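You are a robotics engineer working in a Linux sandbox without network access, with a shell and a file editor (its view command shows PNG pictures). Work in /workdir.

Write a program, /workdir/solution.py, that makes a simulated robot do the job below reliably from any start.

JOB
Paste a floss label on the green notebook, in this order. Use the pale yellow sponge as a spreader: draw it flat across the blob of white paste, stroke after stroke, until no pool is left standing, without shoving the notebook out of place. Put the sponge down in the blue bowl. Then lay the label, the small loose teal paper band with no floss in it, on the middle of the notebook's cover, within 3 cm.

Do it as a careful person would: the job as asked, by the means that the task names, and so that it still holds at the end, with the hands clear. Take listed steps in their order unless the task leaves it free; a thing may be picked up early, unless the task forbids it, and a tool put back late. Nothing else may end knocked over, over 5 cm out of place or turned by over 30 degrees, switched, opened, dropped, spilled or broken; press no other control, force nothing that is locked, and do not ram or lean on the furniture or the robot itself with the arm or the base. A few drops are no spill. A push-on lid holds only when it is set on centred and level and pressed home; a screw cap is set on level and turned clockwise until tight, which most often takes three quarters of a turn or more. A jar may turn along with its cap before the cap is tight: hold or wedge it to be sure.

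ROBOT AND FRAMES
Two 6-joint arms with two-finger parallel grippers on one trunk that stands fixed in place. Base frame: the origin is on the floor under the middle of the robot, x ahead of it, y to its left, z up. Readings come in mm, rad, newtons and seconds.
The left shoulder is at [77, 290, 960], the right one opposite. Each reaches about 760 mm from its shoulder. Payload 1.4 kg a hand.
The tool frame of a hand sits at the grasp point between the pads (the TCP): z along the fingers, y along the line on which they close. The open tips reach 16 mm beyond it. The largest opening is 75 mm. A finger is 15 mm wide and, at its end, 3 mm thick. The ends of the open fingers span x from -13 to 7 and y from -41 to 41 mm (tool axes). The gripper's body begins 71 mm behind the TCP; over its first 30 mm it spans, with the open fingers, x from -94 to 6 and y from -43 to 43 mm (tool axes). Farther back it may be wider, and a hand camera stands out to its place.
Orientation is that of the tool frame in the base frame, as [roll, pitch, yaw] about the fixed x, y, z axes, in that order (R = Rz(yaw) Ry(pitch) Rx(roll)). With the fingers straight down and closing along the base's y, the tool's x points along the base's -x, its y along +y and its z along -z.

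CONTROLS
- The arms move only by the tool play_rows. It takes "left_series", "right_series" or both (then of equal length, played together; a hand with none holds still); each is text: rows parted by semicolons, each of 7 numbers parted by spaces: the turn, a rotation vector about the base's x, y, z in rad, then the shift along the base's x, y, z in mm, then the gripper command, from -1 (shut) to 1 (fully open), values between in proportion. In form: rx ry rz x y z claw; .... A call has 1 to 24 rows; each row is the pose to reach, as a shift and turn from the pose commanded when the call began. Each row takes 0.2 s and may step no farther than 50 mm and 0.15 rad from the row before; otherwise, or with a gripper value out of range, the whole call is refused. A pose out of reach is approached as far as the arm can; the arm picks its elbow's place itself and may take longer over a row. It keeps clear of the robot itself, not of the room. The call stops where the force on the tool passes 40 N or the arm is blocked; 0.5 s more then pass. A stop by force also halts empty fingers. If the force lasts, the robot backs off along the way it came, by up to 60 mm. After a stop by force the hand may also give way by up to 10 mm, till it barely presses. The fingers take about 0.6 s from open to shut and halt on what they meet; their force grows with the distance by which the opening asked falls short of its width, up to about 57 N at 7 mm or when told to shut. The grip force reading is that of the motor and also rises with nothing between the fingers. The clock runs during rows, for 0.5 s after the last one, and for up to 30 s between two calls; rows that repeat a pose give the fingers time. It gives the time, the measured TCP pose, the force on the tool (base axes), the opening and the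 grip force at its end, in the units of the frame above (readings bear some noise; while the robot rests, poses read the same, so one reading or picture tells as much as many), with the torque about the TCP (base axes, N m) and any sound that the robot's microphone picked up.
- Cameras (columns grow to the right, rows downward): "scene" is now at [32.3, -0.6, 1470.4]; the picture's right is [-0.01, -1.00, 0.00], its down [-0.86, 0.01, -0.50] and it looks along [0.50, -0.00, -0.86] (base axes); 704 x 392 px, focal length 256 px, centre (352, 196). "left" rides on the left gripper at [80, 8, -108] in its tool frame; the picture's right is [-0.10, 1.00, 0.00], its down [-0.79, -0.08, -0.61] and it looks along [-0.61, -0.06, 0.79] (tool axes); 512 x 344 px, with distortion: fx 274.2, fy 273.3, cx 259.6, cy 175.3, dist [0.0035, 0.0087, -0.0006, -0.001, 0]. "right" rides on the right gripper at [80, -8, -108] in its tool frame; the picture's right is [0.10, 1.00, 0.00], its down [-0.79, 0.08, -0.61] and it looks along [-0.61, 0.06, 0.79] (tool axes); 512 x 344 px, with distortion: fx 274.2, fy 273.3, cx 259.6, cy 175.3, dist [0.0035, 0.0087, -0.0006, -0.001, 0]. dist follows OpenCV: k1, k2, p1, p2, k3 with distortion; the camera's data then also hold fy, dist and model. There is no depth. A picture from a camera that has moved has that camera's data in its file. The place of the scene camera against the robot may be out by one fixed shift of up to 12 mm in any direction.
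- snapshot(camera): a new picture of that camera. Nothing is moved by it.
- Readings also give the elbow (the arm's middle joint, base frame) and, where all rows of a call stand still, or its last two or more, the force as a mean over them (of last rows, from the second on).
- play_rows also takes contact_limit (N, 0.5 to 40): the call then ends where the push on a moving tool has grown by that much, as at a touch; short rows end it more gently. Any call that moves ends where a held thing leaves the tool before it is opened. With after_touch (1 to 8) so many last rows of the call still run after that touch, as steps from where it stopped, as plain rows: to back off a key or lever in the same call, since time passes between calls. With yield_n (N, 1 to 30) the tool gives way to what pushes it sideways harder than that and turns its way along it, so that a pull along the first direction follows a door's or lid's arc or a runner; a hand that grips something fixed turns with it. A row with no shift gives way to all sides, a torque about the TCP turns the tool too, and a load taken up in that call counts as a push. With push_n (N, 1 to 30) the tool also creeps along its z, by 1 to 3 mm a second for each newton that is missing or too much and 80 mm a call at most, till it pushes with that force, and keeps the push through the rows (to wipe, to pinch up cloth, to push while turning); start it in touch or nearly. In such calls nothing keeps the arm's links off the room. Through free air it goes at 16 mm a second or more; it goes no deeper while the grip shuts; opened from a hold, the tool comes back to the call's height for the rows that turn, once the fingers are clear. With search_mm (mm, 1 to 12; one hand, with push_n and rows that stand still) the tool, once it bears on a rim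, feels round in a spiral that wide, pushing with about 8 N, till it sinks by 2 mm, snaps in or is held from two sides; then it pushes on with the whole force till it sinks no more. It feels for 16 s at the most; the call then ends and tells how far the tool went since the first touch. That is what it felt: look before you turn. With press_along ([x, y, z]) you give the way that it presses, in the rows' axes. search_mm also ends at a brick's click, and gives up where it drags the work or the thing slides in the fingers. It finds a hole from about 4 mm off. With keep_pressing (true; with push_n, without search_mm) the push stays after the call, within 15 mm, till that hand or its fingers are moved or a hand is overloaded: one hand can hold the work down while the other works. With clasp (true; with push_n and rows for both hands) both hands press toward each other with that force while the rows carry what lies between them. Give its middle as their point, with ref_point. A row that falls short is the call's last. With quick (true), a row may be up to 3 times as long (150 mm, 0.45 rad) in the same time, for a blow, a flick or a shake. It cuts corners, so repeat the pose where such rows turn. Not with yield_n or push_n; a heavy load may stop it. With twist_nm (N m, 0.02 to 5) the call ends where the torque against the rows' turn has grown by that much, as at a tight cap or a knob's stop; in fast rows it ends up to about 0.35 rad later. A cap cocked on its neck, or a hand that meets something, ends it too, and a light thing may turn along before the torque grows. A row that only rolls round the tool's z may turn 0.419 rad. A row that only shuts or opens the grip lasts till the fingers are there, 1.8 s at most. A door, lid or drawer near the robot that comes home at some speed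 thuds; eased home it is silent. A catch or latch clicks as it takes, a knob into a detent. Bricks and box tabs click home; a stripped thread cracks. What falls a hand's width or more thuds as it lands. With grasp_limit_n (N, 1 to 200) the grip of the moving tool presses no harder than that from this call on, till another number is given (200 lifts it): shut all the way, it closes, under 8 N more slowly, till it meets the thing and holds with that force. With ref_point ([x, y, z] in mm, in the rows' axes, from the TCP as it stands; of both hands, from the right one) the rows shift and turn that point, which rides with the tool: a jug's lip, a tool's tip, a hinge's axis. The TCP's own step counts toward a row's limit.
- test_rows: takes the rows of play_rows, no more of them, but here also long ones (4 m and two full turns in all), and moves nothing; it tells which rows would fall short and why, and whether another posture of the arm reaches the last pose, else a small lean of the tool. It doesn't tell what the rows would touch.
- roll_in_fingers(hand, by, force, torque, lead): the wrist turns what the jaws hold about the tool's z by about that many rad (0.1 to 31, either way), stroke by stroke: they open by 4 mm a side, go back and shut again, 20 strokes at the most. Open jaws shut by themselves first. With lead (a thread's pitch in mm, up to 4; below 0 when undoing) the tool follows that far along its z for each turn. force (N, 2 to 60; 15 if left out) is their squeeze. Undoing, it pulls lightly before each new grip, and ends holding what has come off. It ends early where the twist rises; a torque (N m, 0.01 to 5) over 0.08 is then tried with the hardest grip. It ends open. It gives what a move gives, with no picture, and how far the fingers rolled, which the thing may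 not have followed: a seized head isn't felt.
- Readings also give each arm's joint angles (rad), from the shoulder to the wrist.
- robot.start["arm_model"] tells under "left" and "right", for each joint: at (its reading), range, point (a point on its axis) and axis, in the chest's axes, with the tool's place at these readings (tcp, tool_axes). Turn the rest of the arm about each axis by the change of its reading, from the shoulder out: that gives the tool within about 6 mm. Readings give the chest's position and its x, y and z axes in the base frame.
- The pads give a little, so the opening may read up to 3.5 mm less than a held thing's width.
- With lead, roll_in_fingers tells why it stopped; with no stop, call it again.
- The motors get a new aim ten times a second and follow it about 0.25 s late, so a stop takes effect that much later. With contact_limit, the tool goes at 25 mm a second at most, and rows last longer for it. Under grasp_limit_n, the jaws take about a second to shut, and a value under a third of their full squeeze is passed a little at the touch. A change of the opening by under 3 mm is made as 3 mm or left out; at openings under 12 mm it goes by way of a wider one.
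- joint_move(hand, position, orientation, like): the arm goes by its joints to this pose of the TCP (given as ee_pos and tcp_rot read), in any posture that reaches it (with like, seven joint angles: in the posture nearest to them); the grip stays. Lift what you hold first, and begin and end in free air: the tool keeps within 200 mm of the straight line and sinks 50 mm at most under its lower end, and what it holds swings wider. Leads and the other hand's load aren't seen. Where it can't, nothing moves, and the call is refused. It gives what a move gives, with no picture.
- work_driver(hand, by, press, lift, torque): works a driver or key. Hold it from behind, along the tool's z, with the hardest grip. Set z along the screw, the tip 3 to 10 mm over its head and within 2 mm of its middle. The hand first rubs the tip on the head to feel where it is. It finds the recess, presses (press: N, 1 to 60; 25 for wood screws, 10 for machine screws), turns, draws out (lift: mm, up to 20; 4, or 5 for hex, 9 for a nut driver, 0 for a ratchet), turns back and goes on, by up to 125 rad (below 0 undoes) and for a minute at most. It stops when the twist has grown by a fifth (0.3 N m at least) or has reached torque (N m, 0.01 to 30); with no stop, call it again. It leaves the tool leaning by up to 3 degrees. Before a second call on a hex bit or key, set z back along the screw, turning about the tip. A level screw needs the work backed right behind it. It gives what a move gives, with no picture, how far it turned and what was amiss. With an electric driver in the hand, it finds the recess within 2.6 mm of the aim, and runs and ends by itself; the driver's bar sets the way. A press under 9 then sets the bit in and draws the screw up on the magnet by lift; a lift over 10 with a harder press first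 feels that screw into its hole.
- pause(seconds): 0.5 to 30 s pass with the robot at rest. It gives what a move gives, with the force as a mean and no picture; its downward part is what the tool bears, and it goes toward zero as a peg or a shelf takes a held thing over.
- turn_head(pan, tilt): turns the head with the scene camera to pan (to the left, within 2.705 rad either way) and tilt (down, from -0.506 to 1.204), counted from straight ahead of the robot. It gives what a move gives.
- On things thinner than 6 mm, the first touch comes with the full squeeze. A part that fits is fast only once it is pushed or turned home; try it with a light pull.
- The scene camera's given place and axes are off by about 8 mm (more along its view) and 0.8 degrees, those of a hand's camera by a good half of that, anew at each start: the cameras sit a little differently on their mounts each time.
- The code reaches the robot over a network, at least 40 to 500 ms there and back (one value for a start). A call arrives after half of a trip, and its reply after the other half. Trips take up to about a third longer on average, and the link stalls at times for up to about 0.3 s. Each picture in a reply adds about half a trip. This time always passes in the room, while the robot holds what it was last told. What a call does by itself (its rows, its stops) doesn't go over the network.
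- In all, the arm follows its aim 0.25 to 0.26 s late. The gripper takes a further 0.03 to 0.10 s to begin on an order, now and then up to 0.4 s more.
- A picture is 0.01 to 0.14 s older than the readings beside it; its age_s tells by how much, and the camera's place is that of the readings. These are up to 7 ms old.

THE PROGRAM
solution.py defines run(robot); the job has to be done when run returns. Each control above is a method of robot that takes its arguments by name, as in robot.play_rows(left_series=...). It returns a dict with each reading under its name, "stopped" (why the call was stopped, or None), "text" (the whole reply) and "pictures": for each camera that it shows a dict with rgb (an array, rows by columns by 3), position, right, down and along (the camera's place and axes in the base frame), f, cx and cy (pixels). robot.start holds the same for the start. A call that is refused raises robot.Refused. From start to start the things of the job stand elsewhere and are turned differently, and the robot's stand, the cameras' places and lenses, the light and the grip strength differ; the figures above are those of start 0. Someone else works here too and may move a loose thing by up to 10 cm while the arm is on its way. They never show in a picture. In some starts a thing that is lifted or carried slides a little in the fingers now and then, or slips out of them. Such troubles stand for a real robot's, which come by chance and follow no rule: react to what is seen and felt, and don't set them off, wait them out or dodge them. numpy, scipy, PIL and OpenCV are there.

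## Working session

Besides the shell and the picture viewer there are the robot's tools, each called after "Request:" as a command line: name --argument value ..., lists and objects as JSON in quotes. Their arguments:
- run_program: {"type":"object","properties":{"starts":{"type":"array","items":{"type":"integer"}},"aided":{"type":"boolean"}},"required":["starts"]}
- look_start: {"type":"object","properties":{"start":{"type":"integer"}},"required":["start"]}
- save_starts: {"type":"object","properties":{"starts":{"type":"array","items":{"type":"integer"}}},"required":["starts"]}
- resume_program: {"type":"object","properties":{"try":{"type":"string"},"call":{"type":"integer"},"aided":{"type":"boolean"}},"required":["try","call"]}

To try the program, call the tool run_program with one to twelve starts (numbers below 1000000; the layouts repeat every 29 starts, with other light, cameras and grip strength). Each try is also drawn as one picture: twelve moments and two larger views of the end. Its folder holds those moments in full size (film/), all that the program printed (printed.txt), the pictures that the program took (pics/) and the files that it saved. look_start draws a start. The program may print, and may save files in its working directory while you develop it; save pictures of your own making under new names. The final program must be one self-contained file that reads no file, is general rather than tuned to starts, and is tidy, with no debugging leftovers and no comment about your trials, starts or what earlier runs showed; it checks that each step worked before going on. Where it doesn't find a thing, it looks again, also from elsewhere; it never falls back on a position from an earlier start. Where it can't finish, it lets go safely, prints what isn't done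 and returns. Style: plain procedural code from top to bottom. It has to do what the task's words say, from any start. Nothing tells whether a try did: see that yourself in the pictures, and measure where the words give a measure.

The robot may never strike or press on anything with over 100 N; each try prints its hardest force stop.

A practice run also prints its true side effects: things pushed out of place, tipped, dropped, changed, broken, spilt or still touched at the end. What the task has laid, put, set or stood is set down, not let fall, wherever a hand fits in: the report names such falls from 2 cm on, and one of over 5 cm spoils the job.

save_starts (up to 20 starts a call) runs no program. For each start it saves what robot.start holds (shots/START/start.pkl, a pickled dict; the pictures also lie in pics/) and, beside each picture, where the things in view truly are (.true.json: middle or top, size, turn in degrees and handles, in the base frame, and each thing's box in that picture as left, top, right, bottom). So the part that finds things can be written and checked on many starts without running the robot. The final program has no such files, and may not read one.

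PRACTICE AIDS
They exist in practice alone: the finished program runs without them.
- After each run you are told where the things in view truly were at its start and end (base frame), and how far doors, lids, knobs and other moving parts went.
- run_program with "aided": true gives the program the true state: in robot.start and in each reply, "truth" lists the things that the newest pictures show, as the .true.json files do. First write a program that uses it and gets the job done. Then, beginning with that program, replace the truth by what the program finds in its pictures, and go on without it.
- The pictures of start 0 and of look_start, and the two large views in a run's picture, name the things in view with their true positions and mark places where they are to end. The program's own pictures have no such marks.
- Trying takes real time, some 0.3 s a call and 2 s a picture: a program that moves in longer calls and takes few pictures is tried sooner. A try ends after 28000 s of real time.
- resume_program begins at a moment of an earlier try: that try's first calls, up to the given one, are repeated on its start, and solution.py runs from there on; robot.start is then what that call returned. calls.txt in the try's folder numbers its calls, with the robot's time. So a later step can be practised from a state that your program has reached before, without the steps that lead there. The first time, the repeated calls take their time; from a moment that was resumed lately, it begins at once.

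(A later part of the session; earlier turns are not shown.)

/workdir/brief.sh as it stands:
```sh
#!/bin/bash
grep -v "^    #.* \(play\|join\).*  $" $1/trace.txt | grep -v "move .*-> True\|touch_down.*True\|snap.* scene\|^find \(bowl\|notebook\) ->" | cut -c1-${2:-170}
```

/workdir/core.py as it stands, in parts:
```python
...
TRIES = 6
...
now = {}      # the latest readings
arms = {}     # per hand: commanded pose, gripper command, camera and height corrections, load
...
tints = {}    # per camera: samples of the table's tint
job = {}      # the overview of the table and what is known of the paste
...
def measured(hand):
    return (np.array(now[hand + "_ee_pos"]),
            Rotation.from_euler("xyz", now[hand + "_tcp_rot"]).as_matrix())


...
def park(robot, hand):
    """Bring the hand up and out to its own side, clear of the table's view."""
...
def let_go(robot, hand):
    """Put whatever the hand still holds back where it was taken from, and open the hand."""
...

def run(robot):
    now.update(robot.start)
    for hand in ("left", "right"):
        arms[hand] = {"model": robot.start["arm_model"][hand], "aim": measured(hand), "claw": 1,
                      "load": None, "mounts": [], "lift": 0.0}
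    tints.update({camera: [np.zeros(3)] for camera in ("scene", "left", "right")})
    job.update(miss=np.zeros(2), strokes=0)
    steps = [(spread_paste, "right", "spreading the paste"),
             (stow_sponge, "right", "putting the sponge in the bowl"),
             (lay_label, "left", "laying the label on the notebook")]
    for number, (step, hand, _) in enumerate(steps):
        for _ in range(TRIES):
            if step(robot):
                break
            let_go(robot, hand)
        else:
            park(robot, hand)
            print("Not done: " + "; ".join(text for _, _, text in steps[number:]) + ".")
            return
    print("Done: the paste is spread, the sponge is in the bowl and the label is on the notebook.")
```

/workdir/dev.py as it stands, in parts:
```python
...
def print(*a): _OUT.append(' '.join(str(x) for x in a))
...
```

View /tmp/a.png

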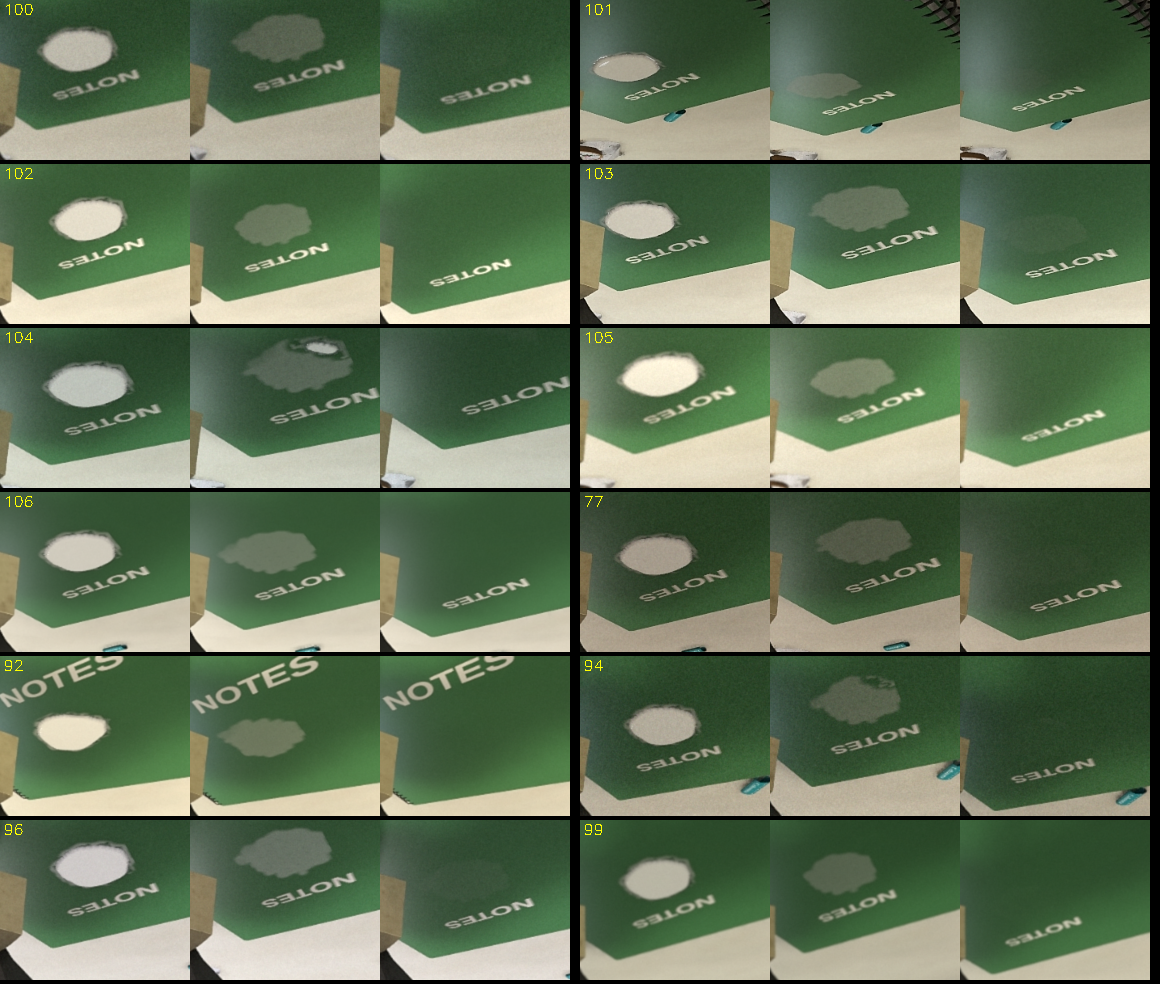

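```bash
cd /workdir && ./brief.sh runs/022_start104 150 | grep -A28 "^fetch_sponge -> True" | head -30; python rep.py runs/022_start104 $(grep -B4 "^find_paste" runs/022_start104/trace.txt | grep -o "snap[0-9]*" | tr -d a-z | tr '\n' ' ')
```

```text
fetch_sponge -> True 
  #51 snap6 right
find notebook [549 70 1.57] 200 200 -> [560 73 1.35] 
sight right notebook 809.00 ((-5, -74), (-50, -85)) 0 -> <> 
find_paste 1635 2 [-16 1.45] 22.81
stroke [544 75 0.00] 1 -> True 
  #61 snap7 right
find notebook [560 73 1.35] 200 200 -> [554 73 1.44] 
sight right notebook 809.00 ((-5, -74), (-50, -85)) 20 -> <> 
find_paste 0 40 [-16 1.45] 22.81
stroke [534 68 0.00] -1 -> True 
  #70 snap8 right
find notebook [560 73 1.35] 200 200 -> [554 71 1.44] 
sight right notebook 809.00 ((-5, -74), (-50, -85)) 20 -> <> 
find_paste 0 195 [-16 1.45] 22.81
stroke [552 81 0.00] 1 -> True 
  #80 snap9 right
find notebook [560 73 1.35] 200 200 -> [554 78 1.45] 
sight right notebook 809.00 ((-5, -74), (-50, -85)) 20 -> <> 
find_paste 0 0 [-16 1.45] 22.81
spread_paste -> True 
fetch_sponge -> True 
  #83 snap10 right
find bowl [518 -323 3.09] 200 200 -> [512 -333 3.29] 
sight right bowl 844.00 ((-25, 0), (50, 0), (-70, 70)) -> <> 
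set_down right [512 -333 3.29] 768.00 -0.07 -> True 
find sponge -> [544 -352 -0.06] 
find label -> [409 212 0.02] 
survey bowl sponge -> True 
stow_sponge -> True 
```

View /tmp/a.png

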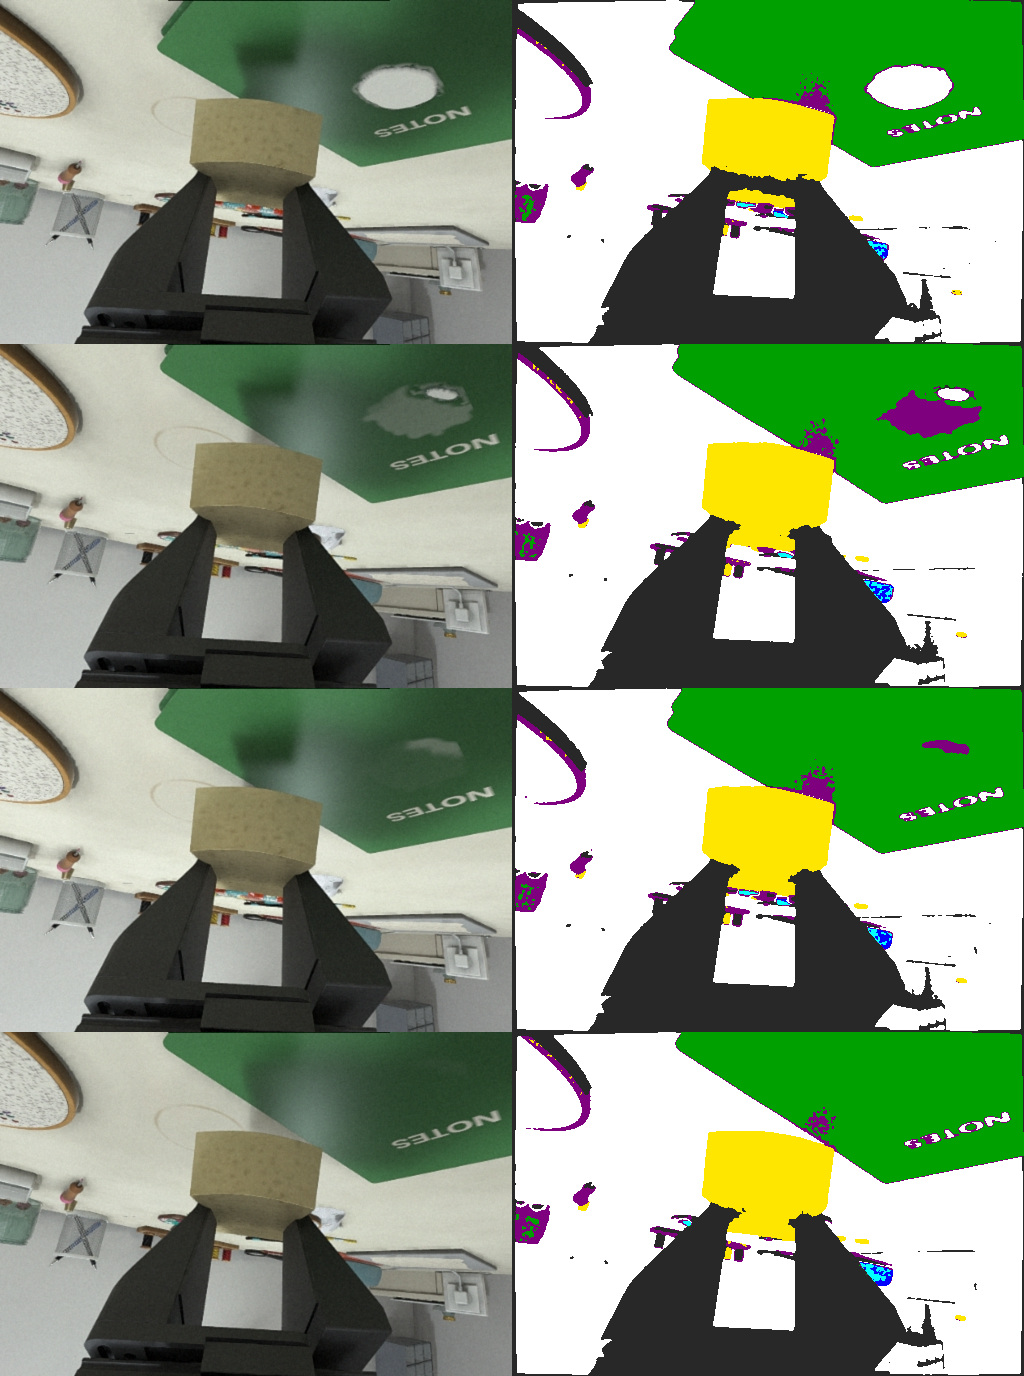

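```bash
cd /workdir && python - <<'E'
s=open('core.py').read()
old=s[s.index('def run(robot):'):]
new='''def attempt(robot, step, hand):
    """Try a step until it has worked, emptying the hand after each miss."""
    for _ in range(TRIES):
        try:
            if step(robot):
                return True
        except robot.Refused as refusal:
            print("A move was refused:", refusal)
        let_go(robot, hand)
    park(robot, hand)
    return False


def run(robot):
    now.update(robot.start)
    for hand in ("left", "right"):
        arms[hand] = {"model": robot.start["arm_model"][hand], "aim": measured(hand), "claw": 1,
                      "load": None, "mounts": [], "lift": 0.0}
    tints.update({camera: [np.zeros(3)] for camera in ("scene", "left", "right")})
    job.update(miss=np.zeros(2), strokes=0)
    steps = [(spread_paste, "right", "spreading the paste"),
             (stow_sponge, "right", "putting the sponge in the bowl"),
             (lay_label, "left", "laying the label on the notebook")]
    for number, (step, hand, _) in enumerate(steps):
        if not attempt(robot, step, hand):
            print("Not done: " + "; ".join(text for _, _, text in steps[number:]) + ".")
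            return
    print("Done: the paste is spread, the sponge is in the bowl and the label is on the notebook.")
'''
open('core.py','w').write(s.replace(old,new))
E
cat > dev_blind.py <<'E'

_find=find; _which=[None]
def find(view,name,*a):
    if view['camera']=='scene' and name==_which[0]: return None
    return _find(view,name,*a)
_run2=_run
def _run(robot):
    t=[x for x in robot.start['truth'] if x['name']=='pattern notebook'][0]['centre']
    _which[0]={(540,50):'sponge',(440,100):'bowl',(490,50):'label',(440,0):'notebook'}[(round(t[0]),round(t[1]))]
    _print('blind to',_which[0]); _run2(robot)
E
cat core.py dev.py dev_blind.py > solution.py; awk 'length>115' core.py
```

```text
(no output)
```

Request:
run_program --starts '[0,4,9,10]' --aided true

```text
start 0: the program ran to its end; ended at 198 s after 136 calls; force stops 0; side effects: none; picture: runs/023_start0/film.png
truly, at the start (base frame, mm): dabbing sponge middle [485.0, -141.0, 774.0]; water bowl top [563.0, -369.0, 765.0], turned 86.0 degrees; pattern notebook middle [540.0, 50.0, 766.0], turned 0.0 degrees; water bowl middle [563.0, -369.0, 788.0], turned 86.0 degrees
truly, at the end (base frame, mm): dabbing sponge middle [563.0, -374.0, 779.0]; water bowl top [563.0, -369.0, 765.0], turned 86.0 degrees; empty skein band middle [542.0, 44.0, 776.0], turned 47.0 degrees; pattern notebook middle [540.0, 50.0, 766.0], turned 0.0 degrees
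truly, parts that move: winder chuck turns from 0 (shut) to 360 (open) degrees: 0 at the start, 0 to 0 on the way, 0 at the end; winder crank turns from 0 (shut) to 360 (open) degrees: 0 at the start, 0 to 0 on the way, 0 at the end; hoop thumb screw turns from -360 (shut) to 360 (open) degrees: -0 at the start, -0 to -0 on the way, -0 at the end
blind to sponge
Done: the paste is spread, the sponge is in the bowl and the label is  strokes 3

start 4: the program ran to its end; ended at 190 s after 143 calls; force stops 0; side effects: none; picture: runs/023_start4/film.png
truly, at the start (base frame, mm): dabbing sponge middle [394.0, -89.0, 774.0]; water bowl top [400.0, -322.0, 765.0], turned 159.0 degrees; empty skein band middle [531.0, 306.0, 763.0], turned 179.0 degrees; pattern notebook middle [440.0, 100.0, 766.0], turned 0.0 degrees; water bowl middle [400.0, -322.0, 788.0], turned 159.0 degrees; floss cone middle [615.0, -270.0, 824.0], turned -90.0 degrees; practice hoop middle [640.0, -98.0, 765.0], turned -70.0 degrees; winder chuck middle [615.0, -380.0, 806.0], turned to 0.0 degrees (shut 0.0, open 360.0)
truly, at the end (base frame, mm): dabbing sponge middle [406.0, -324.0, 779.0]; water bowl top [400.0, -322.0, 765.0], turned 159.0 degrees; empty skein band middle [431.0, 96.0, 776.0], turned -140.0 degrees; pattern notebook middle [440.0, 100.0, 766.0], turned 0.0 degrees; water bowl middle [400.0, -322.0, 788.0], turned 159.0 degrees
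truly, parts that move: winder chuck turns from 0 (shut) to 360 (open) degrees: 0 at the start, 0 to 0 on the way, 0 at the end; practice hoop screw turns from -360 (shut) to 0 (open) degrees: 0 at the start, 0 to 0 on the way, 0 at the end; winder crank turns from 0 (shut) to 360 (open) degrees: 0 at the start, 0 to 0 on the way, 0 at the end; hoop thumb screw turns from -360 (shut) to 360 (open) degrees: -0 at the start, -0 to -0 on the way, -0 at the end
blind to bowl
Done: the paste is spread, the sponge is in the bowl and the label is  strokes 3

start 9: the program ran to its end; ended at 250 s after 178 calls; force stops 0; side effects: none; picture: runs/023_start9/film.png
truly, at the start (base frame, mm): dabbing sponge middle [367.0, -119.0, 774.0]; water bowl top [428.0, -388.0, 765.0], turned 7.0 degrees; empty skein band middle [465.0, 315.0, 763.0], turned 10.0 degrees; pattern notebook middle [490.0, 50.0, 766.0], turned 0.0 degrees; water bowl middle [428.0, -388.0, 788.0], turned 7.0 degrees; practice hoop middle [690.0, -148.0, 765.0], turned -70.0 degrees; floss cone middle [665.0, -320.0, 824.0], turned -90.0 degrees
truly, at the end (base frame, mm): dabbing sponge middle [435.0, -390.0, 779.0]; water bowl top [428.0, -388.0, 765.0], turned 7.0 degrees; empty skein band middle [498.0, 47.0, 776.0], turned 40.0 degrees; pattern notebook middle [490.0, 50.0, 766.0], turned 0.0 degrees; water bowl middle [428.0, -388.0, 788.0], turned 7.0 degrees
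truly, parts that move: winder chuck turns from 0 (shut) to 360 (open) degrees: 0 at the start, 0 to 0 on the way, 0 at the end; winder crank turns from 0 (shut) to 360 (open) degrees: 0 at the start, 0 to 0 on the way, 0 at the end; hoop thumb screw turns from -360 (shut) to 360 (open) degrees: -0 at the start, -0 to -0 on the way, -0 at the end
blind to label
free_spot [365 -116 2.35] 0.61 -> [385 -136]  | Done: the paste is spread, the sponge is in the bowl and the label is  strokes 3

start 10: the program ran to its end; ended at 264 s after 247 calls; force stops 0; side effects: none; picture: runs/023_start10/film.png
truly, at the start (base frame, mm): dabbing sponge middle [351.0, -219.0, 774.0]; water bowl top [354.0, -407.0, 765.0], turned 153.0 degrees; empty skein band middle [504.0, 179.0, 763.0], turned -95.0 degrees; pattern notebook middle [440.0, 0.0, 766.0], turned 0.0 degrees; water bowl middle [354.0, -407.0, 788.0], turned 153.0 degrees; floss cone middle [615.0, -370.0, 824.0], turned -90.0 degrees; practice hoop middle [640.0, -198.0, 765.0], turned -70.0 degrees; winder chuck middle [615.0, -480.0, 806.0], turned to 0.0 degrees (shut 0.0, open 360.0)
truly, at the end (base frame, mm): dabbing sponge middle [361.0, -411.0, 779.0]; water bowl top [354.0, -407.0, 765.0], turned 153.0 degrees; empty skein band middle [448.0, -19.0, 776.0], turned -148.0 degrees; pattern notebook middle [440.0, 0.0, 766.0], turned 0.0 degrees; water bowl middle [354.0, -407.0, 788.0], turned 153.0 degrees
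truly, parts that move: winder chuck turns from 0 (shut) to 360 (open) degrees: 0 at the start, 0 to 0 on the way, 0 at the end; hoop thumb screw turns from -360 (shut) to 360 (open) degrees: -0 at the start, -0 to -0 on the way, -0 at the end; winder crank turns from 0 (shut) to 360 (open) degrees: 0 at the start, 0 to 0 on the way, 0 at the end; practice hoop screw turns from -360 (shut) to 0 (open) degrees: 0 at the start, 0 to 0 on the way, 0 at the end
blind to notebook
free_spot [348 -218 2.71] 0.61 -> [358 -218]  | lay_label -> False  | Done: the paste is spread, the sponge is in the bowl and the label is  strokes 3
```

```bash
cd /workdir && cp core.py core_v8.py && cp core.py solution.py && python -c "import solution" && wc -l solution.py && awk '{ if (length>m) m=length } END {print "longest line", m}' solution.py && python - <<'E'
import ast,re
s=open('solution.py').read(); t=ast.parse(s)
names=[n.name for n in t.body if isinstance(n,ast.FunctionDef)]+[x.id for n in t.body if isinstance(n,ast.Assign) for x in n.targets]
print('unused:',[n for n in names if len(re.findall(r'\b'+n+r'\b',s))<2])
print('file/truth use:',re.findall(r'\bopen\(|truth|pickle|np\.load|imread',s))
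E
grep -n "#\|print(" solution.py | grep -v "# -----"
```

```text
862 solution.py
longest line 115
unused: ['run']
file/truth use: []
19:# Ways to take a thing, best first: (turn against its length, opening). The label's round sides roll.
32:LOAD_AHEAD = 5                  # the middle of a held thing lies this far beyond the TCP
33:STROKE_LINES = (0, -12, 10)     # the strokes pass the blob's middle at these distances in turn
35:now = {}      # the latest readings
36:arms = {}     # per hand: commanded pose, gripper command, camera and height corrections, load
37:places = {}   # where each thing was last seen
38:tints = {}    # per camera: samples of the table's tint
39:job = {}      # the overview of the table and what is known of the paste
182:        if "left the tool" in (reply["stopped"] or ""):   # it has only turned in the fingers
298:    logs = np.where(burnt, logs.max(axis=2, keepdims=True), logs)   # a burnt-out channel counts as full
310:        "cover": red < -0.13,   # the notebook with the glare on it
377:    pixels -= 0.9 * spokes / np.linalg.norm(spokes, axis=1, keepdims=True)   # the drawn edge's own width
608:    if name == "sponge":   # gripped a little higher, so that it stands out below the fingertips
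743:    pool = cv2.morphologyEx(white, cv2.MORPH_OPEN, np.ones((7, 7))) > 0   # wider than the lettering
764:    for short in range(0, 30, 5):   # at the end of the arm's reach, the sponge's far half does the work
791:        elif len(specks) > 2 and count < 7:   # a mark that outlasts so many strokes is no paste
842:            print("A move was refused:", refusal)
860:            print("Not done: " + "; ".join(text for _, _, text in steps[number:]) + ".")
862:    print("Done: the paste is spread, the sponge is in the bowl and the label is on the notebook.")
```

Request:
run_program --starts '[20,21,22,23,24,25,26,27,28,49,53,57]'

```text
start 20: the program ran to its end; ended at 158 s after 138 calls; force stops 0; side effects: none; picture: runs/024_start20/film.png
truly, at the start (base frame, mm): dabbing sponge middle [457.0, -75.0, 774.0]; water bowl top [484.0, -349.0, 765.0], turned 106.0 degrees; empty skein band middle [484.0, 304.0, 763.0], turned -102.0 degrees; pattern notebook middle [490.0, 100.0, 766.0], turned 0.0 degrees; water bowl middle [484.0, -349.0, 788.0], turned 106.0 degrees; floss cone middle [665.0, -270.0, 824.0], turned -90.0 degrees; practice hoop middle [690.0, -98.0, 765.0], turned -70.0 degrees
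truly, at the end (base frame, mm): dabbing sponge middle [490.0, -351.0, 779.0]; water bowl top [484.0, -349.0, 765.0], turned 106.0 degrees; empty skein band middle [491.0, 93.0, 776.0], turned -136.0 degrees; pattern notebook middle [490.0, 100.0, 766.0], turned 0.0 degrees; water bowl middle [484.0, -349.0, 788.0], turned 106.0 degrees
truly, parts that move: winder chuck turns from 0 (shut) to 360 (open) degrees: 0 at the start, 0 to 0 on the way, 0 at the end; winder crank turns from 0 (shut) to 360 (open) degrees: 0 at the start, 0 to 0 on the way, 0 at the end; hoop thumb screw turns from -360 (shut) to 360 (open) degrees: -0 at the start, -0 to -0 on the way, -0 at the end
Done: the paste is spread, the sponge is in the bowl and the label is on the notebook.

start 21: the program ran to its end; ended at 153 s after 116 calls; force stops 0; side effects: none; picture: runs/024_start21/film.png
truly, at the start (base frame, mm): dabbing sponge middle [319.0, -117.0, 774.0]; water bowl top [377.0, -316.0, 765.0], turned 146.0 degrees; empty skein band middle [432.0, 363.0, 763.0], turned -39.0 degrees; pattern notebook middle [440.0, 50.0, 766.0], turned 0.0 degrees; water bowl middle [377.0, -316.0, 788.0], turned 146.0 degrees; practice hoop middle [640.0, -148.0, 765.0], turned -70.0 degrees; floss cone middle [615.0, -320.0, 824.0], turned -90.0 degrees
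truly, at the end (base frame, mm): dabbing sponge middle [384.0, -317.0, 779.0]; water bowl top [377.0, -316.0, 765.0], turned 146.0 degrees; empty skein band middle [448.0, 48.0, 776.0], turned -147.0 degrees; pattern notebook middle [440.0, 50.0, 766.0], turned 0.0 degrees; water bowl middle [377.0, -316.0, 788.0], turned 146.0 degrees
truly, parts that move: winder chuck turns from 0 (shut) to 360 (open) degrees: 0 at the start, 0 to 0 on the way, 0 at the end; winder crank turns from 0 (shut) to 360 (open) degrees: 0 at the start, 0 to 0 on the way, 0 at the end; hoop thumb screw turns from -360 (shut) to 360 (open) degrees: -0 at the start, -0 to -0 on the way, -0 at the end
Done: the paste is spread, the sponge is in the bowl and the label is on the notebook.

start 22: the program ran to its end; ended at 164 s after 147 calls; force stops 0; side effects: none; picture: runs/024_start22/film.png
truly, at the start (base frame, mm): dabbing sponge middle [402.0, -234.0, 774.0]; water bowl top [451.0, -405.0, 765.0], turned -78.0 degrees; empty skein band middle [526.0, 282.0, 763.0], turned 125.0 degrees; pattern notebook middle [490.0, 0.0, 766.0], turned 0.0 degrees; water bowl middle [451.0, -405.0, 788.0], turned -78.0 degrees; floss cone middle [665.0, -370.0, 824.0], turned -90.0 degrees; practice hoop middle [690.0, -198.0, 765.0], turned -70.0 degrees
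truly, at the end (base frame, mm): dabbing sponge middle [457.0, -407.0, 779.0]; water bowl top [451.0, -405.0, 765.0], turned -78.0 degrees; empty skein band middle [495.0, -1.0, 776.0], turned 33.0 degrees; pattern notebook middle [490.0, 0.0, 766.0], turned 0.0 degrees; water bowl middle [451.0, -405.0, 788.0], turned -78.0 degrees
truly, parts that move: winder chuck turns from 0 (shut) to 360 (open) degrees: 0 at the start, 0 to 0 on the way, 0 at the end; winder crank turns from 0 (shut) to 360 (open) degrees: 0 at the start, 0 to 0 on the way, 0 at the end; practice hoop screw turns from -360 (shut) to 0 (open) degrees: 0 at the start, 0 to 0 on the way, 0 at the end; hoop thumb screw turns from -360 (shut) to 360 (open) degrees: -0 at the start, -0 to -0 on the way, -0 at the end
Done: the paste is spread, the sponge is in the bowl and the label is on the notebook.

start 23: the program ran to its end; ended at 137 s after 110 calls; force stops 0; side effects: none; picture: runs/024_start23/film.png
truly, at the start (base frame, mm): dabbing sponge middle [437.0, -120.0, 774.0]; water bowl top [389.0, -332.0, 765.0], turned 178.0 degrees; empty skein band middle [576.0, 315.0, 763.0], turned -20.0 degrees; pattern notebook middle [481.0, 18.0, 766.0], turned 102.0 degrees; water bowl middle [389.0, -332.0, 788.0], turned 178.0 degrees; practice hoop middle [690.0, -198.0, 765.0], turned -70.0 degrees
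truly, at the end (base frame, mm): dabbing sponge middle [396.0, -333.0, 779.0]; water bowl top [389.0, -333.0, 765.0], turned 178.0 degrees; empty skein band middle [481.0, 17.0, 776.0], turned -142.0 degrees; pattern notebook middle [481.0, 18.0, 766.0], turned 102.0 degrees; water bowl middle [389.0, -333.0, 788.0], turned 178.0 degrees
truly, parts that move: winder chuck turns from 0 (shut) to 360 (open) degrees: 0 at the start, 0 to 0 on the way, 0 at the end; winder crank turns from 0 (shut) to 360 (open) degrees: 0 at the start, 0 to 0 on the way, 0 at the end; hoop thumb screw turns from -360 (shut) to 360 (open) degrees: -0 at the start, -0 to -0 on the way, -0 at the end
Done: the paste is spread, the sponge is in the bowl and the label is on the notebook.

start 24: the program ran to its end; ended at 162 s after 104 calls; force stops 0; side effects: none; picture: runs/024_start24/film.png
truly, at the start (base frame, mm): dabbing sponge middle [445.0, -170.0, 774.0]; water bowl top [547.0, -357.0, 765.0], turned 179.0 degrees; empty skein band middle [392.0, 236.0, 763.0], turned 33.0 degrees; pattern notebook middle [490.0, 50.0, 766.0], turned 0.0 degrees; water bowl middle [547.0, -357.0, 788.0], turned 179.0 degrees; winder crank middle [634.0, -530.0, 823.0], turned to 0.0 degrees (shut 0.0, open 360.0)
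truly, at the end (base frame, mm): dabbing sponge middle [553.0, -357.0, 779.0]; water bowl top [547.0, -357.0, 765.0], turned 179.0 degrees; empty skein band middle [484.0, 48.0, 776.0], turned 39.0 degrees; pattern notebook middle [490.0, 50.0, 766.0], turned 0.0 degrees
truly, parts that move: winder crank turns from 0 (shut) to 360 (open) degrees: 0 at the start, 0 to 0 on the way, 0 at the end; winder chuck turns from 0 (shut) to 360 (open) degrees: 0 at the start, 0 to 0 on the way, 0 at the end; hoop thumb screw turns from -360 (shut) to 360 (open) degrees: -0 at the start, -0 to -0 on the way, -0 at the end
Done: the paste is spread, the sponge is in the bowl and the label is on the notebook.

start 25: the program ran to its end; ended at 149 s after 136 calls; force stops 0; side effects: none; picture: runs/024_start25/film.png
truly, at the start (base frame, mm): dabbing sponge middle [411.0, -176.0, 774.0]; water bowl top [405.0, -345.0, 765.0], turned -166.0 degrees; empty skein band middle [427.0, 373.0, 763.0], turned -130.0 degrees; pattern notebook middle [440.0, 50.0, 766.0], turned 0.0 degrees; water bowl middle [405.0, -345.0, 788.0], turned -166.0 degrees; winder crank middle [584.0, -530.0, 823.0], turned to 0.0 degrees (shut 0.0, open 360.0); winder chuck middle [615.0, -430.0, 806.0], turned to 0.0 degrees (shut 0.0, open 360.0); floss cone middle [615.0, -320.0, 824.0], turned -90.0 degrees
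truly, at the end (base frame, mm): dabbing sponge middle [412.0, -346.0, 779.0]; water bowl top [405.0, -345.0, 765.0], turned -166.0 degrees; empty skein band middle [444.0, 47.0, 776.0], turned -145.0 degrees; pattern notebook middle [440.0, 50.0, 766.0], turned 0.0 degrees; water bowl middle [405.0, -345.0, 788.0], turned -166.0 degrees
truly, parts that move: winder crank turns from 0 (shut) to 360 (open) degrees: 0 at the start, 0 to 0 on the way, 0 at the end; winder chuck turns from 0 (shut) to 360 (open) degrees: 0 at the start, 0 to 0 on the way, 0 at the end
Done: the paste is spread, the sponge is in the bowl and the label is on the notebook.

start 26: the program ran to its end; ended at 155 s after 120 calls; force stops 0; side effects: none; picture: runs/024_start26/film.png
truly, at the start (base frame, mm): dabbing sponge middle [369.0, -154.0, 774.0]; water bowl top [342.0, -312.0, 765.0], turned -93.0 degrees; empty skein band middle [530.0, 310.0, 763.0], turned 106.0 degrees; pattern notebook middle [425.0, 42.0, 766.0], turned 180.0 degrees; water bowl middle [342.0, -312.0, 788.0], turned -93.0 degrees; practice hoop middle [640.0, -148.0, 765.0], turned -70.0 degrees; floss cone middle [615.0, -320.0, 824.0], turned -90.0 degrees
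truly, at the end (base frame, mm): dabbing sponge middle [350.0, -309.0, 779.0]; water bowl top [343.0, -309.0, 765.0], turned -94.0 degrees; empty skein band middle [424.0, 43.0, 776.0], turned 29.0 degrees; pattern notebook middle [425.0, 42.0, 766.0], turned 180.0 degrees; water bowl middle [343.0, -309.0, 788.0], turned -94.0 degrees
truly, parts that move: winder chuck turns from 0 (shut) to 360 (open) degrees: 0 at the start, 0 to 0 on the way, 0 at the end; winder crank turns from 0 (shut) to 360 (open) degrees: 0 at the start, 0 to 0 on the way, 0 at the end; hoop thumb screw turns from -360 (shut) to 360 (open) degrees: -0 at the start, -0 to -0 on the way, -0 at the end
Done: the paste is spread, the sponge is in the bowl and the label is on the notebook.

start 27: the program ran to its end; ended at 181 s after 136 calls; force stops 0; side effects: none; picture: runs/024_start27/film.png
truly, at the start (base frame, mm): dabbing sponge middle [417.0, -230.0, 774.0]; water bowl top [498.0, -404.0, 765.0], turned -125.0 degrees; empty skein band middle [406.0, 377.0, 763.0], turned 123.0 degrees; pattern notebook middle [490.0, 50.0, 766.0], turned 0.0 degrees; water bowl middle [498.0, -404.0, 788.0], turned -125.0 degrees; winder crank middle [634.0, -530.0, 823.0], turned to 0.0 degrees (shut 0.0, open 360.0); winder chuck middle [665.0, -430.0, 806.0], turned to 0.0 degrees (shut 0.0, open 360.0)
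truly, at the end (base frame, mm): dabbing sponge middle [502.0, -404.0, 779.0]; water bowl top [498.0, -404.0, 765.0], turned -125.0 degrees; empty skein band middle [486.0, 44.0, 776.0], turned 39.0 degrees; pattern notebook middle [490.0, 50.0, 766.0], turned 0.0 degrees; water bowl middle [498.0, -404.0, 788.0], turned -125.0 degrees
truly, parts that move: winder crank turns from 0 (shut) to 360 (open) degrees: 0 at the start, 0 to 0 on the way, 0 at the end; winder chuck turns from 0 (shut) to 360 (open) degrees: 0 at the start, 0 to 0 on the way, 0 at the end
Done: the paste is spread, the sponge is in the bowl and the label is on the notebook.

start 28: the program ran to its end; ended at 212 s after 140 calls; force stops 0; side effects: none; picture: runs/024_start28/film.png
truly, at the start (base frame, mm): dabbing sponge middle [323.0, -99.0, 774.0]; water bowl top [390.0, -240.0, 765.0], turned -94.0 degrees; empty skein band middle [336.0, 240.0, 763.0], turned -12.0 degrees; pattern notebook middle [437.0, 111.0, 766.0], turned -83.0 degrees; water bowl middle [390.0, -240.0, 788.0], turned -94.0 degrees; practice hoop middle [640.0, -98.0, 765.0], turned -70.0 degrees
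truly, at the end (base frame, mm): dabbing sponge middle [397.0, -239.0, 779.0]; water bowl top [390.0, -240.0, 765.0], turned -94.0 degrees; empty skein band middle [436.0, 108.0, 776.0], turned 45.0 degrees; pattern notebook middle [437.0, 111.0, 766.0], turned -82.0 degrees; water bowl middle [390.0, -240.0, 788.0], turned -94.0 degrees
truly, parts that move: winder chuck turns from 0 (shut) to 360 (open) degrees: 0 at the start, 0 to 0 on the way, 0 at the end; winder crank turns from 0 (shut) to 360 (open) degrees: 0 at the start, 0 to 0 on the way, 0 at the end
Done: the paste is spread, the sponge is in the bowl and the label is on the notebook.

start 49: the program ran to its end; ended at 157 s after 139 calls; force stops 0; side effects: none; picture: runs/024_start49/film.png
truly, at the start (base frame, mm): dabbing sponge middle [457.0, -75.0, 774.0]; water bowl top [484.0, -349.0, 765.0], turned 106.0 degrees; empty skein band middle [484.0, 304.0, 763.0], turned -102.0 degrees; pattern notebook middle [490.0, 100.0, 766.0], turned 0.0 degrees; water bowl middle [484.0, -349.0, 788.0], turned 106.0 degrees
truly, at the end (base frame, mm): dabbing sponge middle [491.0, -350.0, 779.0]; water bowl top [484.0, -349.0, 765.0], turned 106.0 degrees; empty skein band middle [479.0, 97.0, 776.0], turned -135.0 degrees; pattern notebook middle [490.0, 100.0, 766.0], turned 0.0 degrees; water bowl middle [484.0, -349.0, 788.0], turned 106.0 degrees
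truly, parts that move: winder chuck turns from 0 (shut) to 360 (open) degrees: 0 at the start, 0 to 0 on the way, 0 at the end; winder crank turns from 0 (shut) to 360 (open) degrees: 0 at the start, 0 to 0 on the way, 0 at the end; hoop thumb screw turns from -360 (shut) to 360 (open) degrees: -0 at the start, -0 to -0 on the way, -0 at the end
Done: the paste is spread, the sponge is in the bowl and the label is on the notebook.

start 53: the program ran to its end; ended at 131 s after 105 calls; force stops 0; side effects: none; picture: runs/024_start53/film.png
truly, at the start (base frame, mm): dabbing sponge middle [445.0, -170.0, 774.0]; water bowl top [547.0, -357.0, 765.0], turned 179.0 degrees; empty skein band middle [392.0, 236.0, 763.0], turned 33.0 degrees; pattern notebook middle [490.0, 50.0, 766.0], turned 0.0 degrees; water bowl middle [547.0, -357.0, 788.0], turned 179.0 degrees; winder crank middle [634.0, -530.0, 823.0], turned to 0.0 degrees (shut 0.0, open 360.0); winder chuck middle [665.0, -430.0, 806.0], turned to 0.0 degrees (shut 0.0, open 360.0)
truly, at the end (base frame, mm): dabbing sponge middle [554.0, -357.0, 779.0]; water bowl top [547.0, -357.0, 765.0], turned 179.0 degrees; empty skein band middle [485.0, 48.0, 776.0], turned 40.0 degrees; pattern notebook middle [490.0, 50.0, 766.0], turned 0.0 degrees
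truly, parts that move: winder crank turns from 0 (shut) to 360 (open) degrees: 0 at the start, 0 to 0 on the way, 0 at the end; winder chuck turns from 0 (shut) to 360 (open) degrees: 0 at the start, 0 to 0 on the way, 0 at the end; hoop thumb screw turns from -360 (shut) to 360 (open) degrees: -0 at the start, -0 to -0 on the way, -0 at the end
Done: the paste is spread, the sponge is in the bowl and the label is on the notebook.

start 57: the program ran to its end; ended at 239 s after 179 calls; force stops 0; side effects: none; picture: runs/024_start57/film.png
truly, at the start (base frame, mm): dabbing sponge middle [323.0, -99.0, 774.0]; water bowl top [390.0, -240.0, 765.0], turned -94.0 degrees; empty skein band middle [336.0, 240.0, 763.0], turned -12.0 degrees; pattern notebook middle [437.0, 111.0, 766.0], turned -83.0 degrees; water bowl middle [390.0, -240.0, 788.0], turned -94.0 degrees; linen cloth middle [686.0, 334.0, 764.0], its own corners [[638.0, 310.0, 788.0], [648.0, 239.0, 762.0], [757.0, 255.0, 761.0], [741.0, 433.0, 760.0]], 95% lying open; tiger embroidery hoop middle [714.0, 301.0, 767.0], turned -90.0 degrees
truly, at the end (base frame, mm): dabbing sponge middle [396.0, -241.0, 779.0]; water bowl top [390.0, -240.0, 765.0], turned -94.0 degrees; empty skein band middle [435.0, 106.0, 776.0], turned 45.0 degrees; pattern notebook middle [437.0, 111.0, 766.0], turned -82.0 degrees; water bowl middle [390.0, -240.0, 788.0], turned -94.0 degrees
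truly, parts that move: winder chuck turns from 0 (shut) to 360 (open) degrees: 0 at the start, 0 to 0 on the way, 0 at the end; hoop thumb screw turns from -360 (shut) to 360 (open) degrees: -0 at the start, -0 to -0 on the way, -0 at the end; winder crank turns from 0 (shut) to 360 (open) degrees: 0 at the start, 0 to 0 on the way, 0 at the end
Done: the paste is spread, the sponge is in the bowl and the label is on the notebook.
```

```bash
cd /workdir && ls runs/024_start57 runs/024_start57/pics | tr '\n' ' '; echo; head -5 runs/024_start57/calls.txt | cut -c1-200; for s in 20 21 22 23 24 25 26 27 28 49 53 57; do echo -n "$s: "; ls runs/024_start$s/pics | grep png | sed -E 's/[0-9]+_(.).*/\1/' | tr -d '\n'; echo; done
```

```text
runs/024_start57: calls.txt film film.png pics printed.txt solution.py  runs/024_start57/pics: 000_left.json 000_left.png 000_right.json 000_right.png 000_scene.json 000_scene.png 005_scene.json 005_scene.png 008_right.json 008_right.png 012_right.json 012_right.png 021_right.json 021_right.png 051_right.json 051_right.png 061_right.json 061_right.png 068_right.json 068_right.png 079_right.json 079_right.png 081_right.json 081_right.png 092_right.json 092_right.png 103_right.json 103_right.png 114_right.json 114_right.png 125_right.json 125_right.png 136_right.json 136_right.png 146_right.json 146_right.png 149_right.json 149_right.png 170_scene.json 170_scene.png 171_scene.json 171_scene.png 174_left.json 174_left.png 177_left.json 177_left.png 180_left.json 180_left.png 189_left.json 189_left.png 196_left.json 196_left.png 209_scene.json 209_scene.png 
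1 1.9 s joint_move
2 4.2 s joint_move
3 5.6 s turn_head
4 5.9 s snapshot
5 8.6 s joint_move
20: lrssrrrrrrrrrrsslllls
21: lrssrrrrrrrrsslllllls
22: lrssrrrrrrrrrrssllllls
23: lrssrrrrrrrrrsslllls
24: lrssrrrrrrrrsslllls
25: lrssrrrrrrrrrrsslllls
26: lrssrrrrrrrrssllllls
27: lrssrrrrrrrrrrsslllls
28: lrssrrrrrrrrrrsslllls
49: lrssrrrrrrrrrrsslllls
53: lrssrrrrrrrrsslllls
57: lrssrrrrrrrrrrrrrrrssllllls
```

View /workdir/runs/024_start57/film.png

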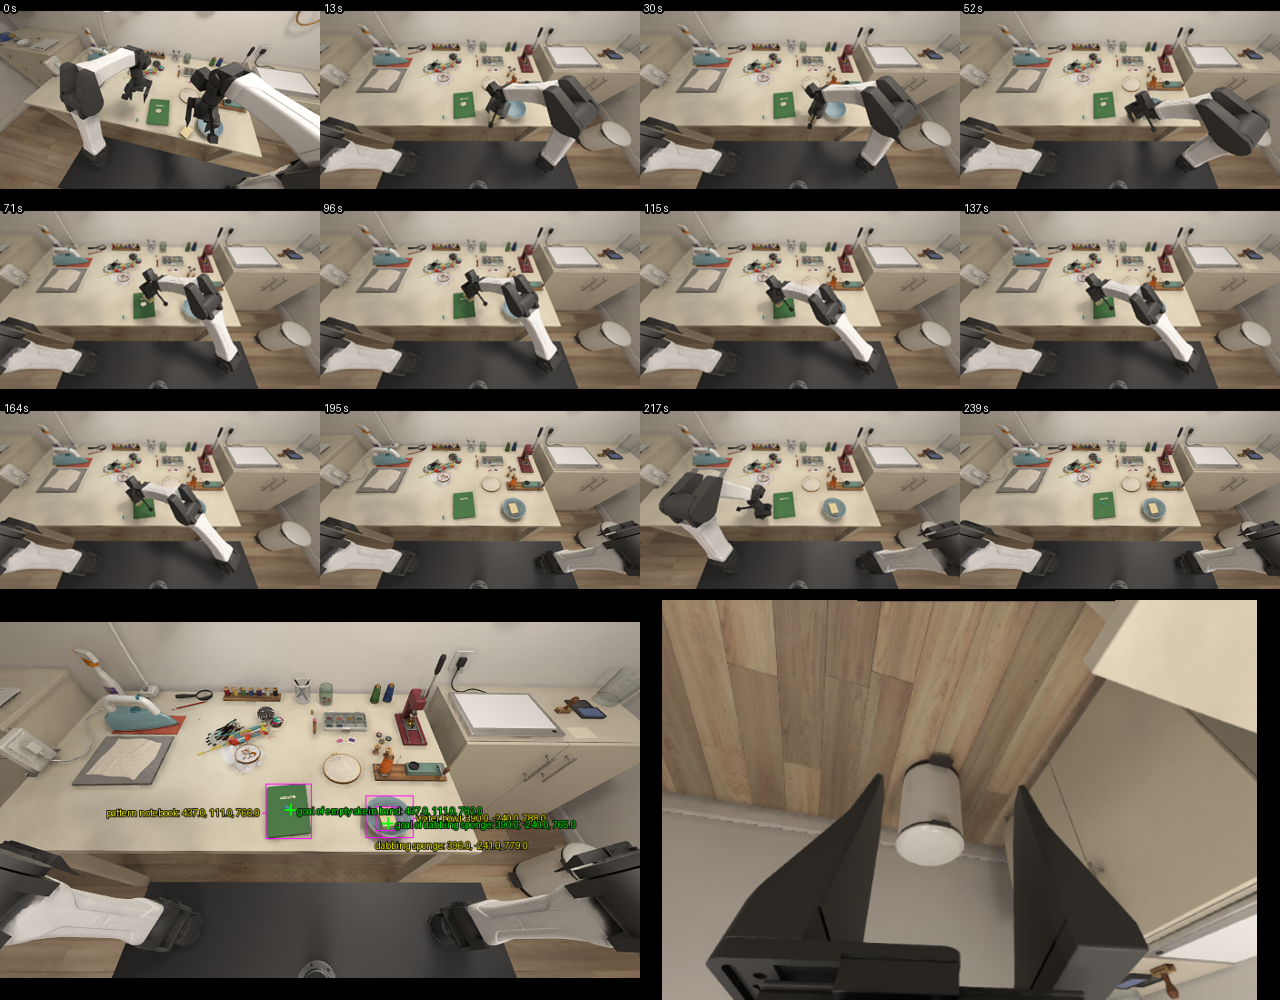

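```bash
cd /workdir && cat > /tmp/t7.py <<'E'
import glob,json,numpy as np,cv2
from PIL import Image
tiles=[]
def cover_pics(run):
    out=[]
    for f in sorted(glob.glob(run+'/pics/*_right.png'))[1:]:
        im=np.array(Image.open(f).convert('RGB')); c=im[20:190,310:510].astype(int)
        green=((c[...,1]>1.2*c[...,0])&(c[...,1]>1.15*c[...,2])).mean()
        if green>0.4: out.append(im)
    return out
for s in (20,21,22,23,24,25,26,27,28,49,53,57):
    P=cover_pics('runs/024_start%d'%s); print(s,len(P),end=' | ')
    t=np.ascontiguousarray(np.hstack([p[20:190,310:510] for p in (P[0],P[1],P[-1])])); cv2.putText(t,str(s),(3,14),0,.5,(255,255,0),1); tiles.append(np.pad(t,((0,4),(0,10),(0,0))))
top=np.vstack([np.hstack(tiles[i:i+2]) for i in range(0,12,2)])
P=[p[20:190,310:510] for p in P]; P+=[P[0]*0]*(12-len(P))
bot=np.vstack([np.hstack(P[:6]),np.hstack(P[6:12])]); bot=np.pad(bot,((12,0),(0,top.shape[1]-bot.shape[1]),(0,0)))
Image.fromarray(np.vstack([top,bot])).save('/tmp/a.png')
E
python /tmp/t7.py
```

```text
20 4 | 21 4 | 22 4 | 23 6 | 24 4 | 25 4 | 26 4 | 27 4 | 28 4 | 49 4 | 53 4 | 57 9 | 
```

View /tmp/a.png

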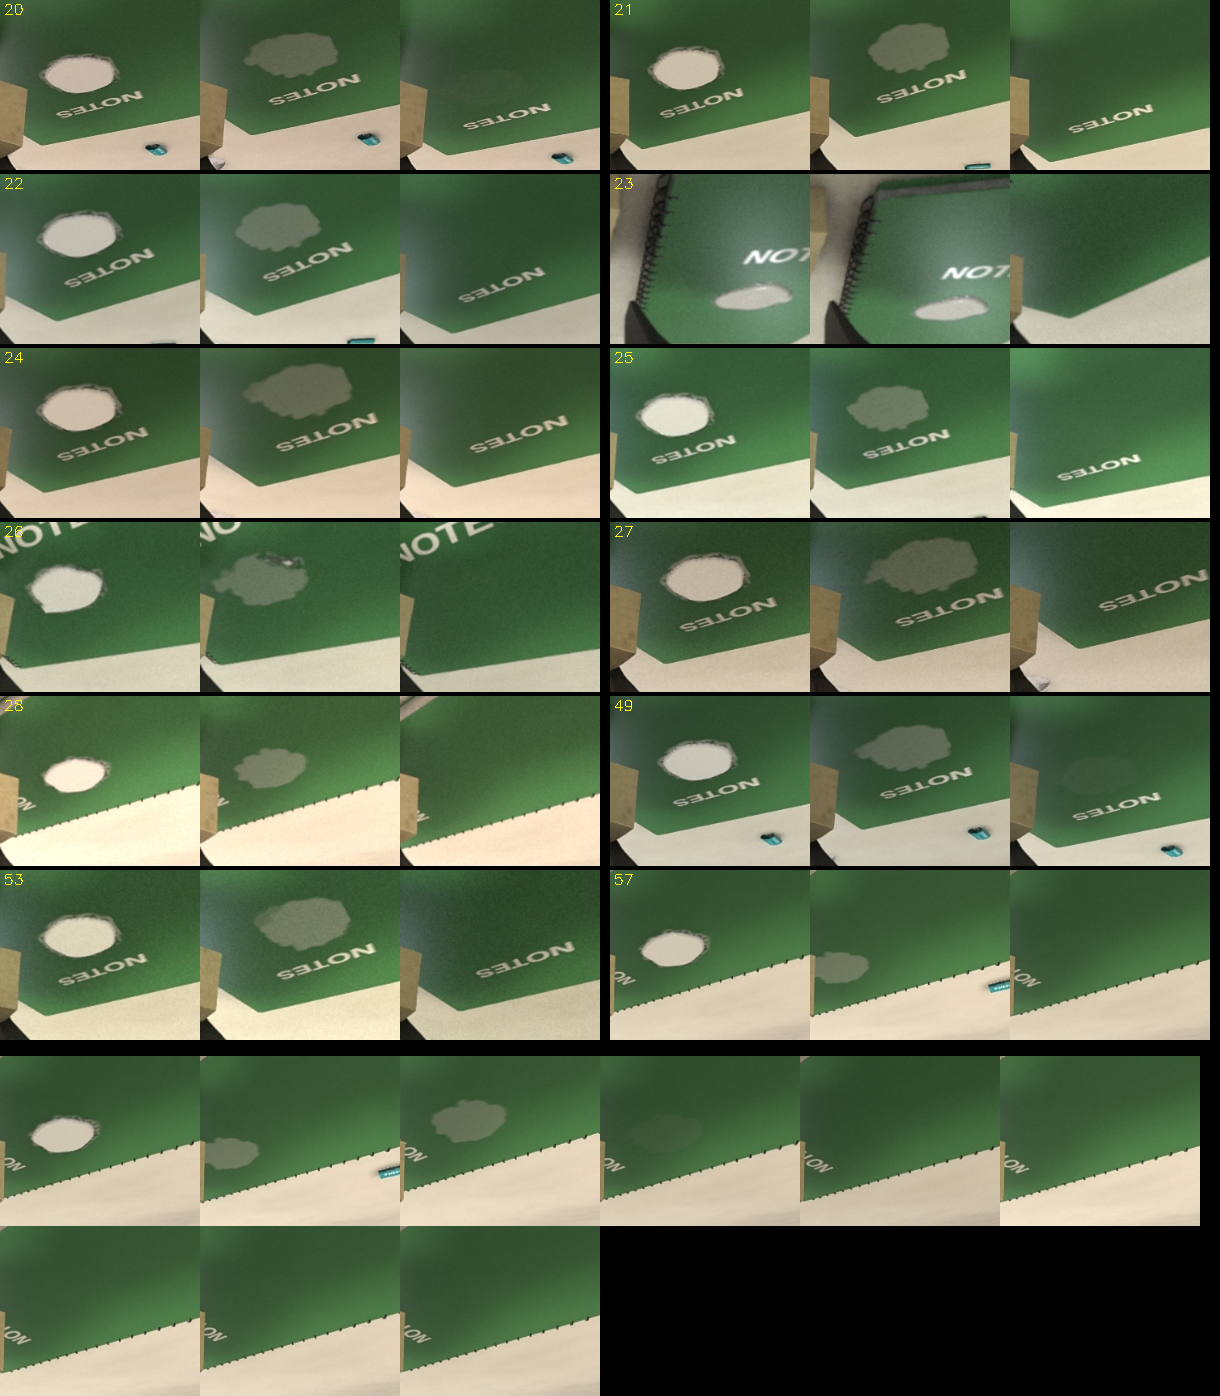

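```bash
cd /workdir && cat core.py dev.py > solution.py
```

```text
(no output)
```

Request:
run_program --starts '[57]' --aided true

```text
start 57: the program ran to its end; ended at 186 s after 144 calls; force stops 0; side effects: none; picture: runs/025_start57/film.png
truly, at the start (base frame, mm): dabbing sponge middle [323.0, -99.0, 774.0]; water bowl top [390.0, -240.0, 765.0], turned -94.0 degrees; empty skein band middle [336.0, 240.0, 763.0], turned -12.0 degrees; pattern notebook middle [437.0, 111.0, 766.0], turned -83.0 degrees; water bowl middle [390.0, -240.0, 788.0], turned -94.0 degrees; linen cloth middle [686.0, 334.0, 764.0], its own corners [[638.0, 310.0, 788.0], [648.0, 239.0, 762.0], [757.0, 255.0, 761.0], [741.0, 433.0, 760.0]], 95% lying open; tiger embroidery hoop middle [714.0, 301.0, 767.0], turned -90.0 degrees
truly, at the end (base frame, mm): dabbing sponge middle [397.0, -240.0, 779.0]; water bowl top [390.0, -240.0, 765.0], turned -94.0 degrees; empty skein band middle [436.0, 106.0, 776.0], turned 45.0 degrees; pattern notebook middle [437.0, 111.0, 766.0], turned -82.0 degrees; water bowl middle [390.0, -240.0, 788.0], turned -94.0 degrees
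truly, parts that move: winder chuck turns from 0 (shut) to 360 (open) degrees: 0 at the start, 0 to 0 on the way, 0 at the end; hoop thumb screw turns from -360 (shut) to 360 (open) degrees: -0 at the start, -0 to -0 on the way, -0 at the end; winder crank turns from 0 (shut) to 360 (open) degrees: 0 at the start, 0 to 0 on the way, 0 at the end
free_spot [321 -95 2.71] 0.61 -> [341 -95]  | Done: the paste is spread, the sponge is in the bowl and the label is  strokes 3
```

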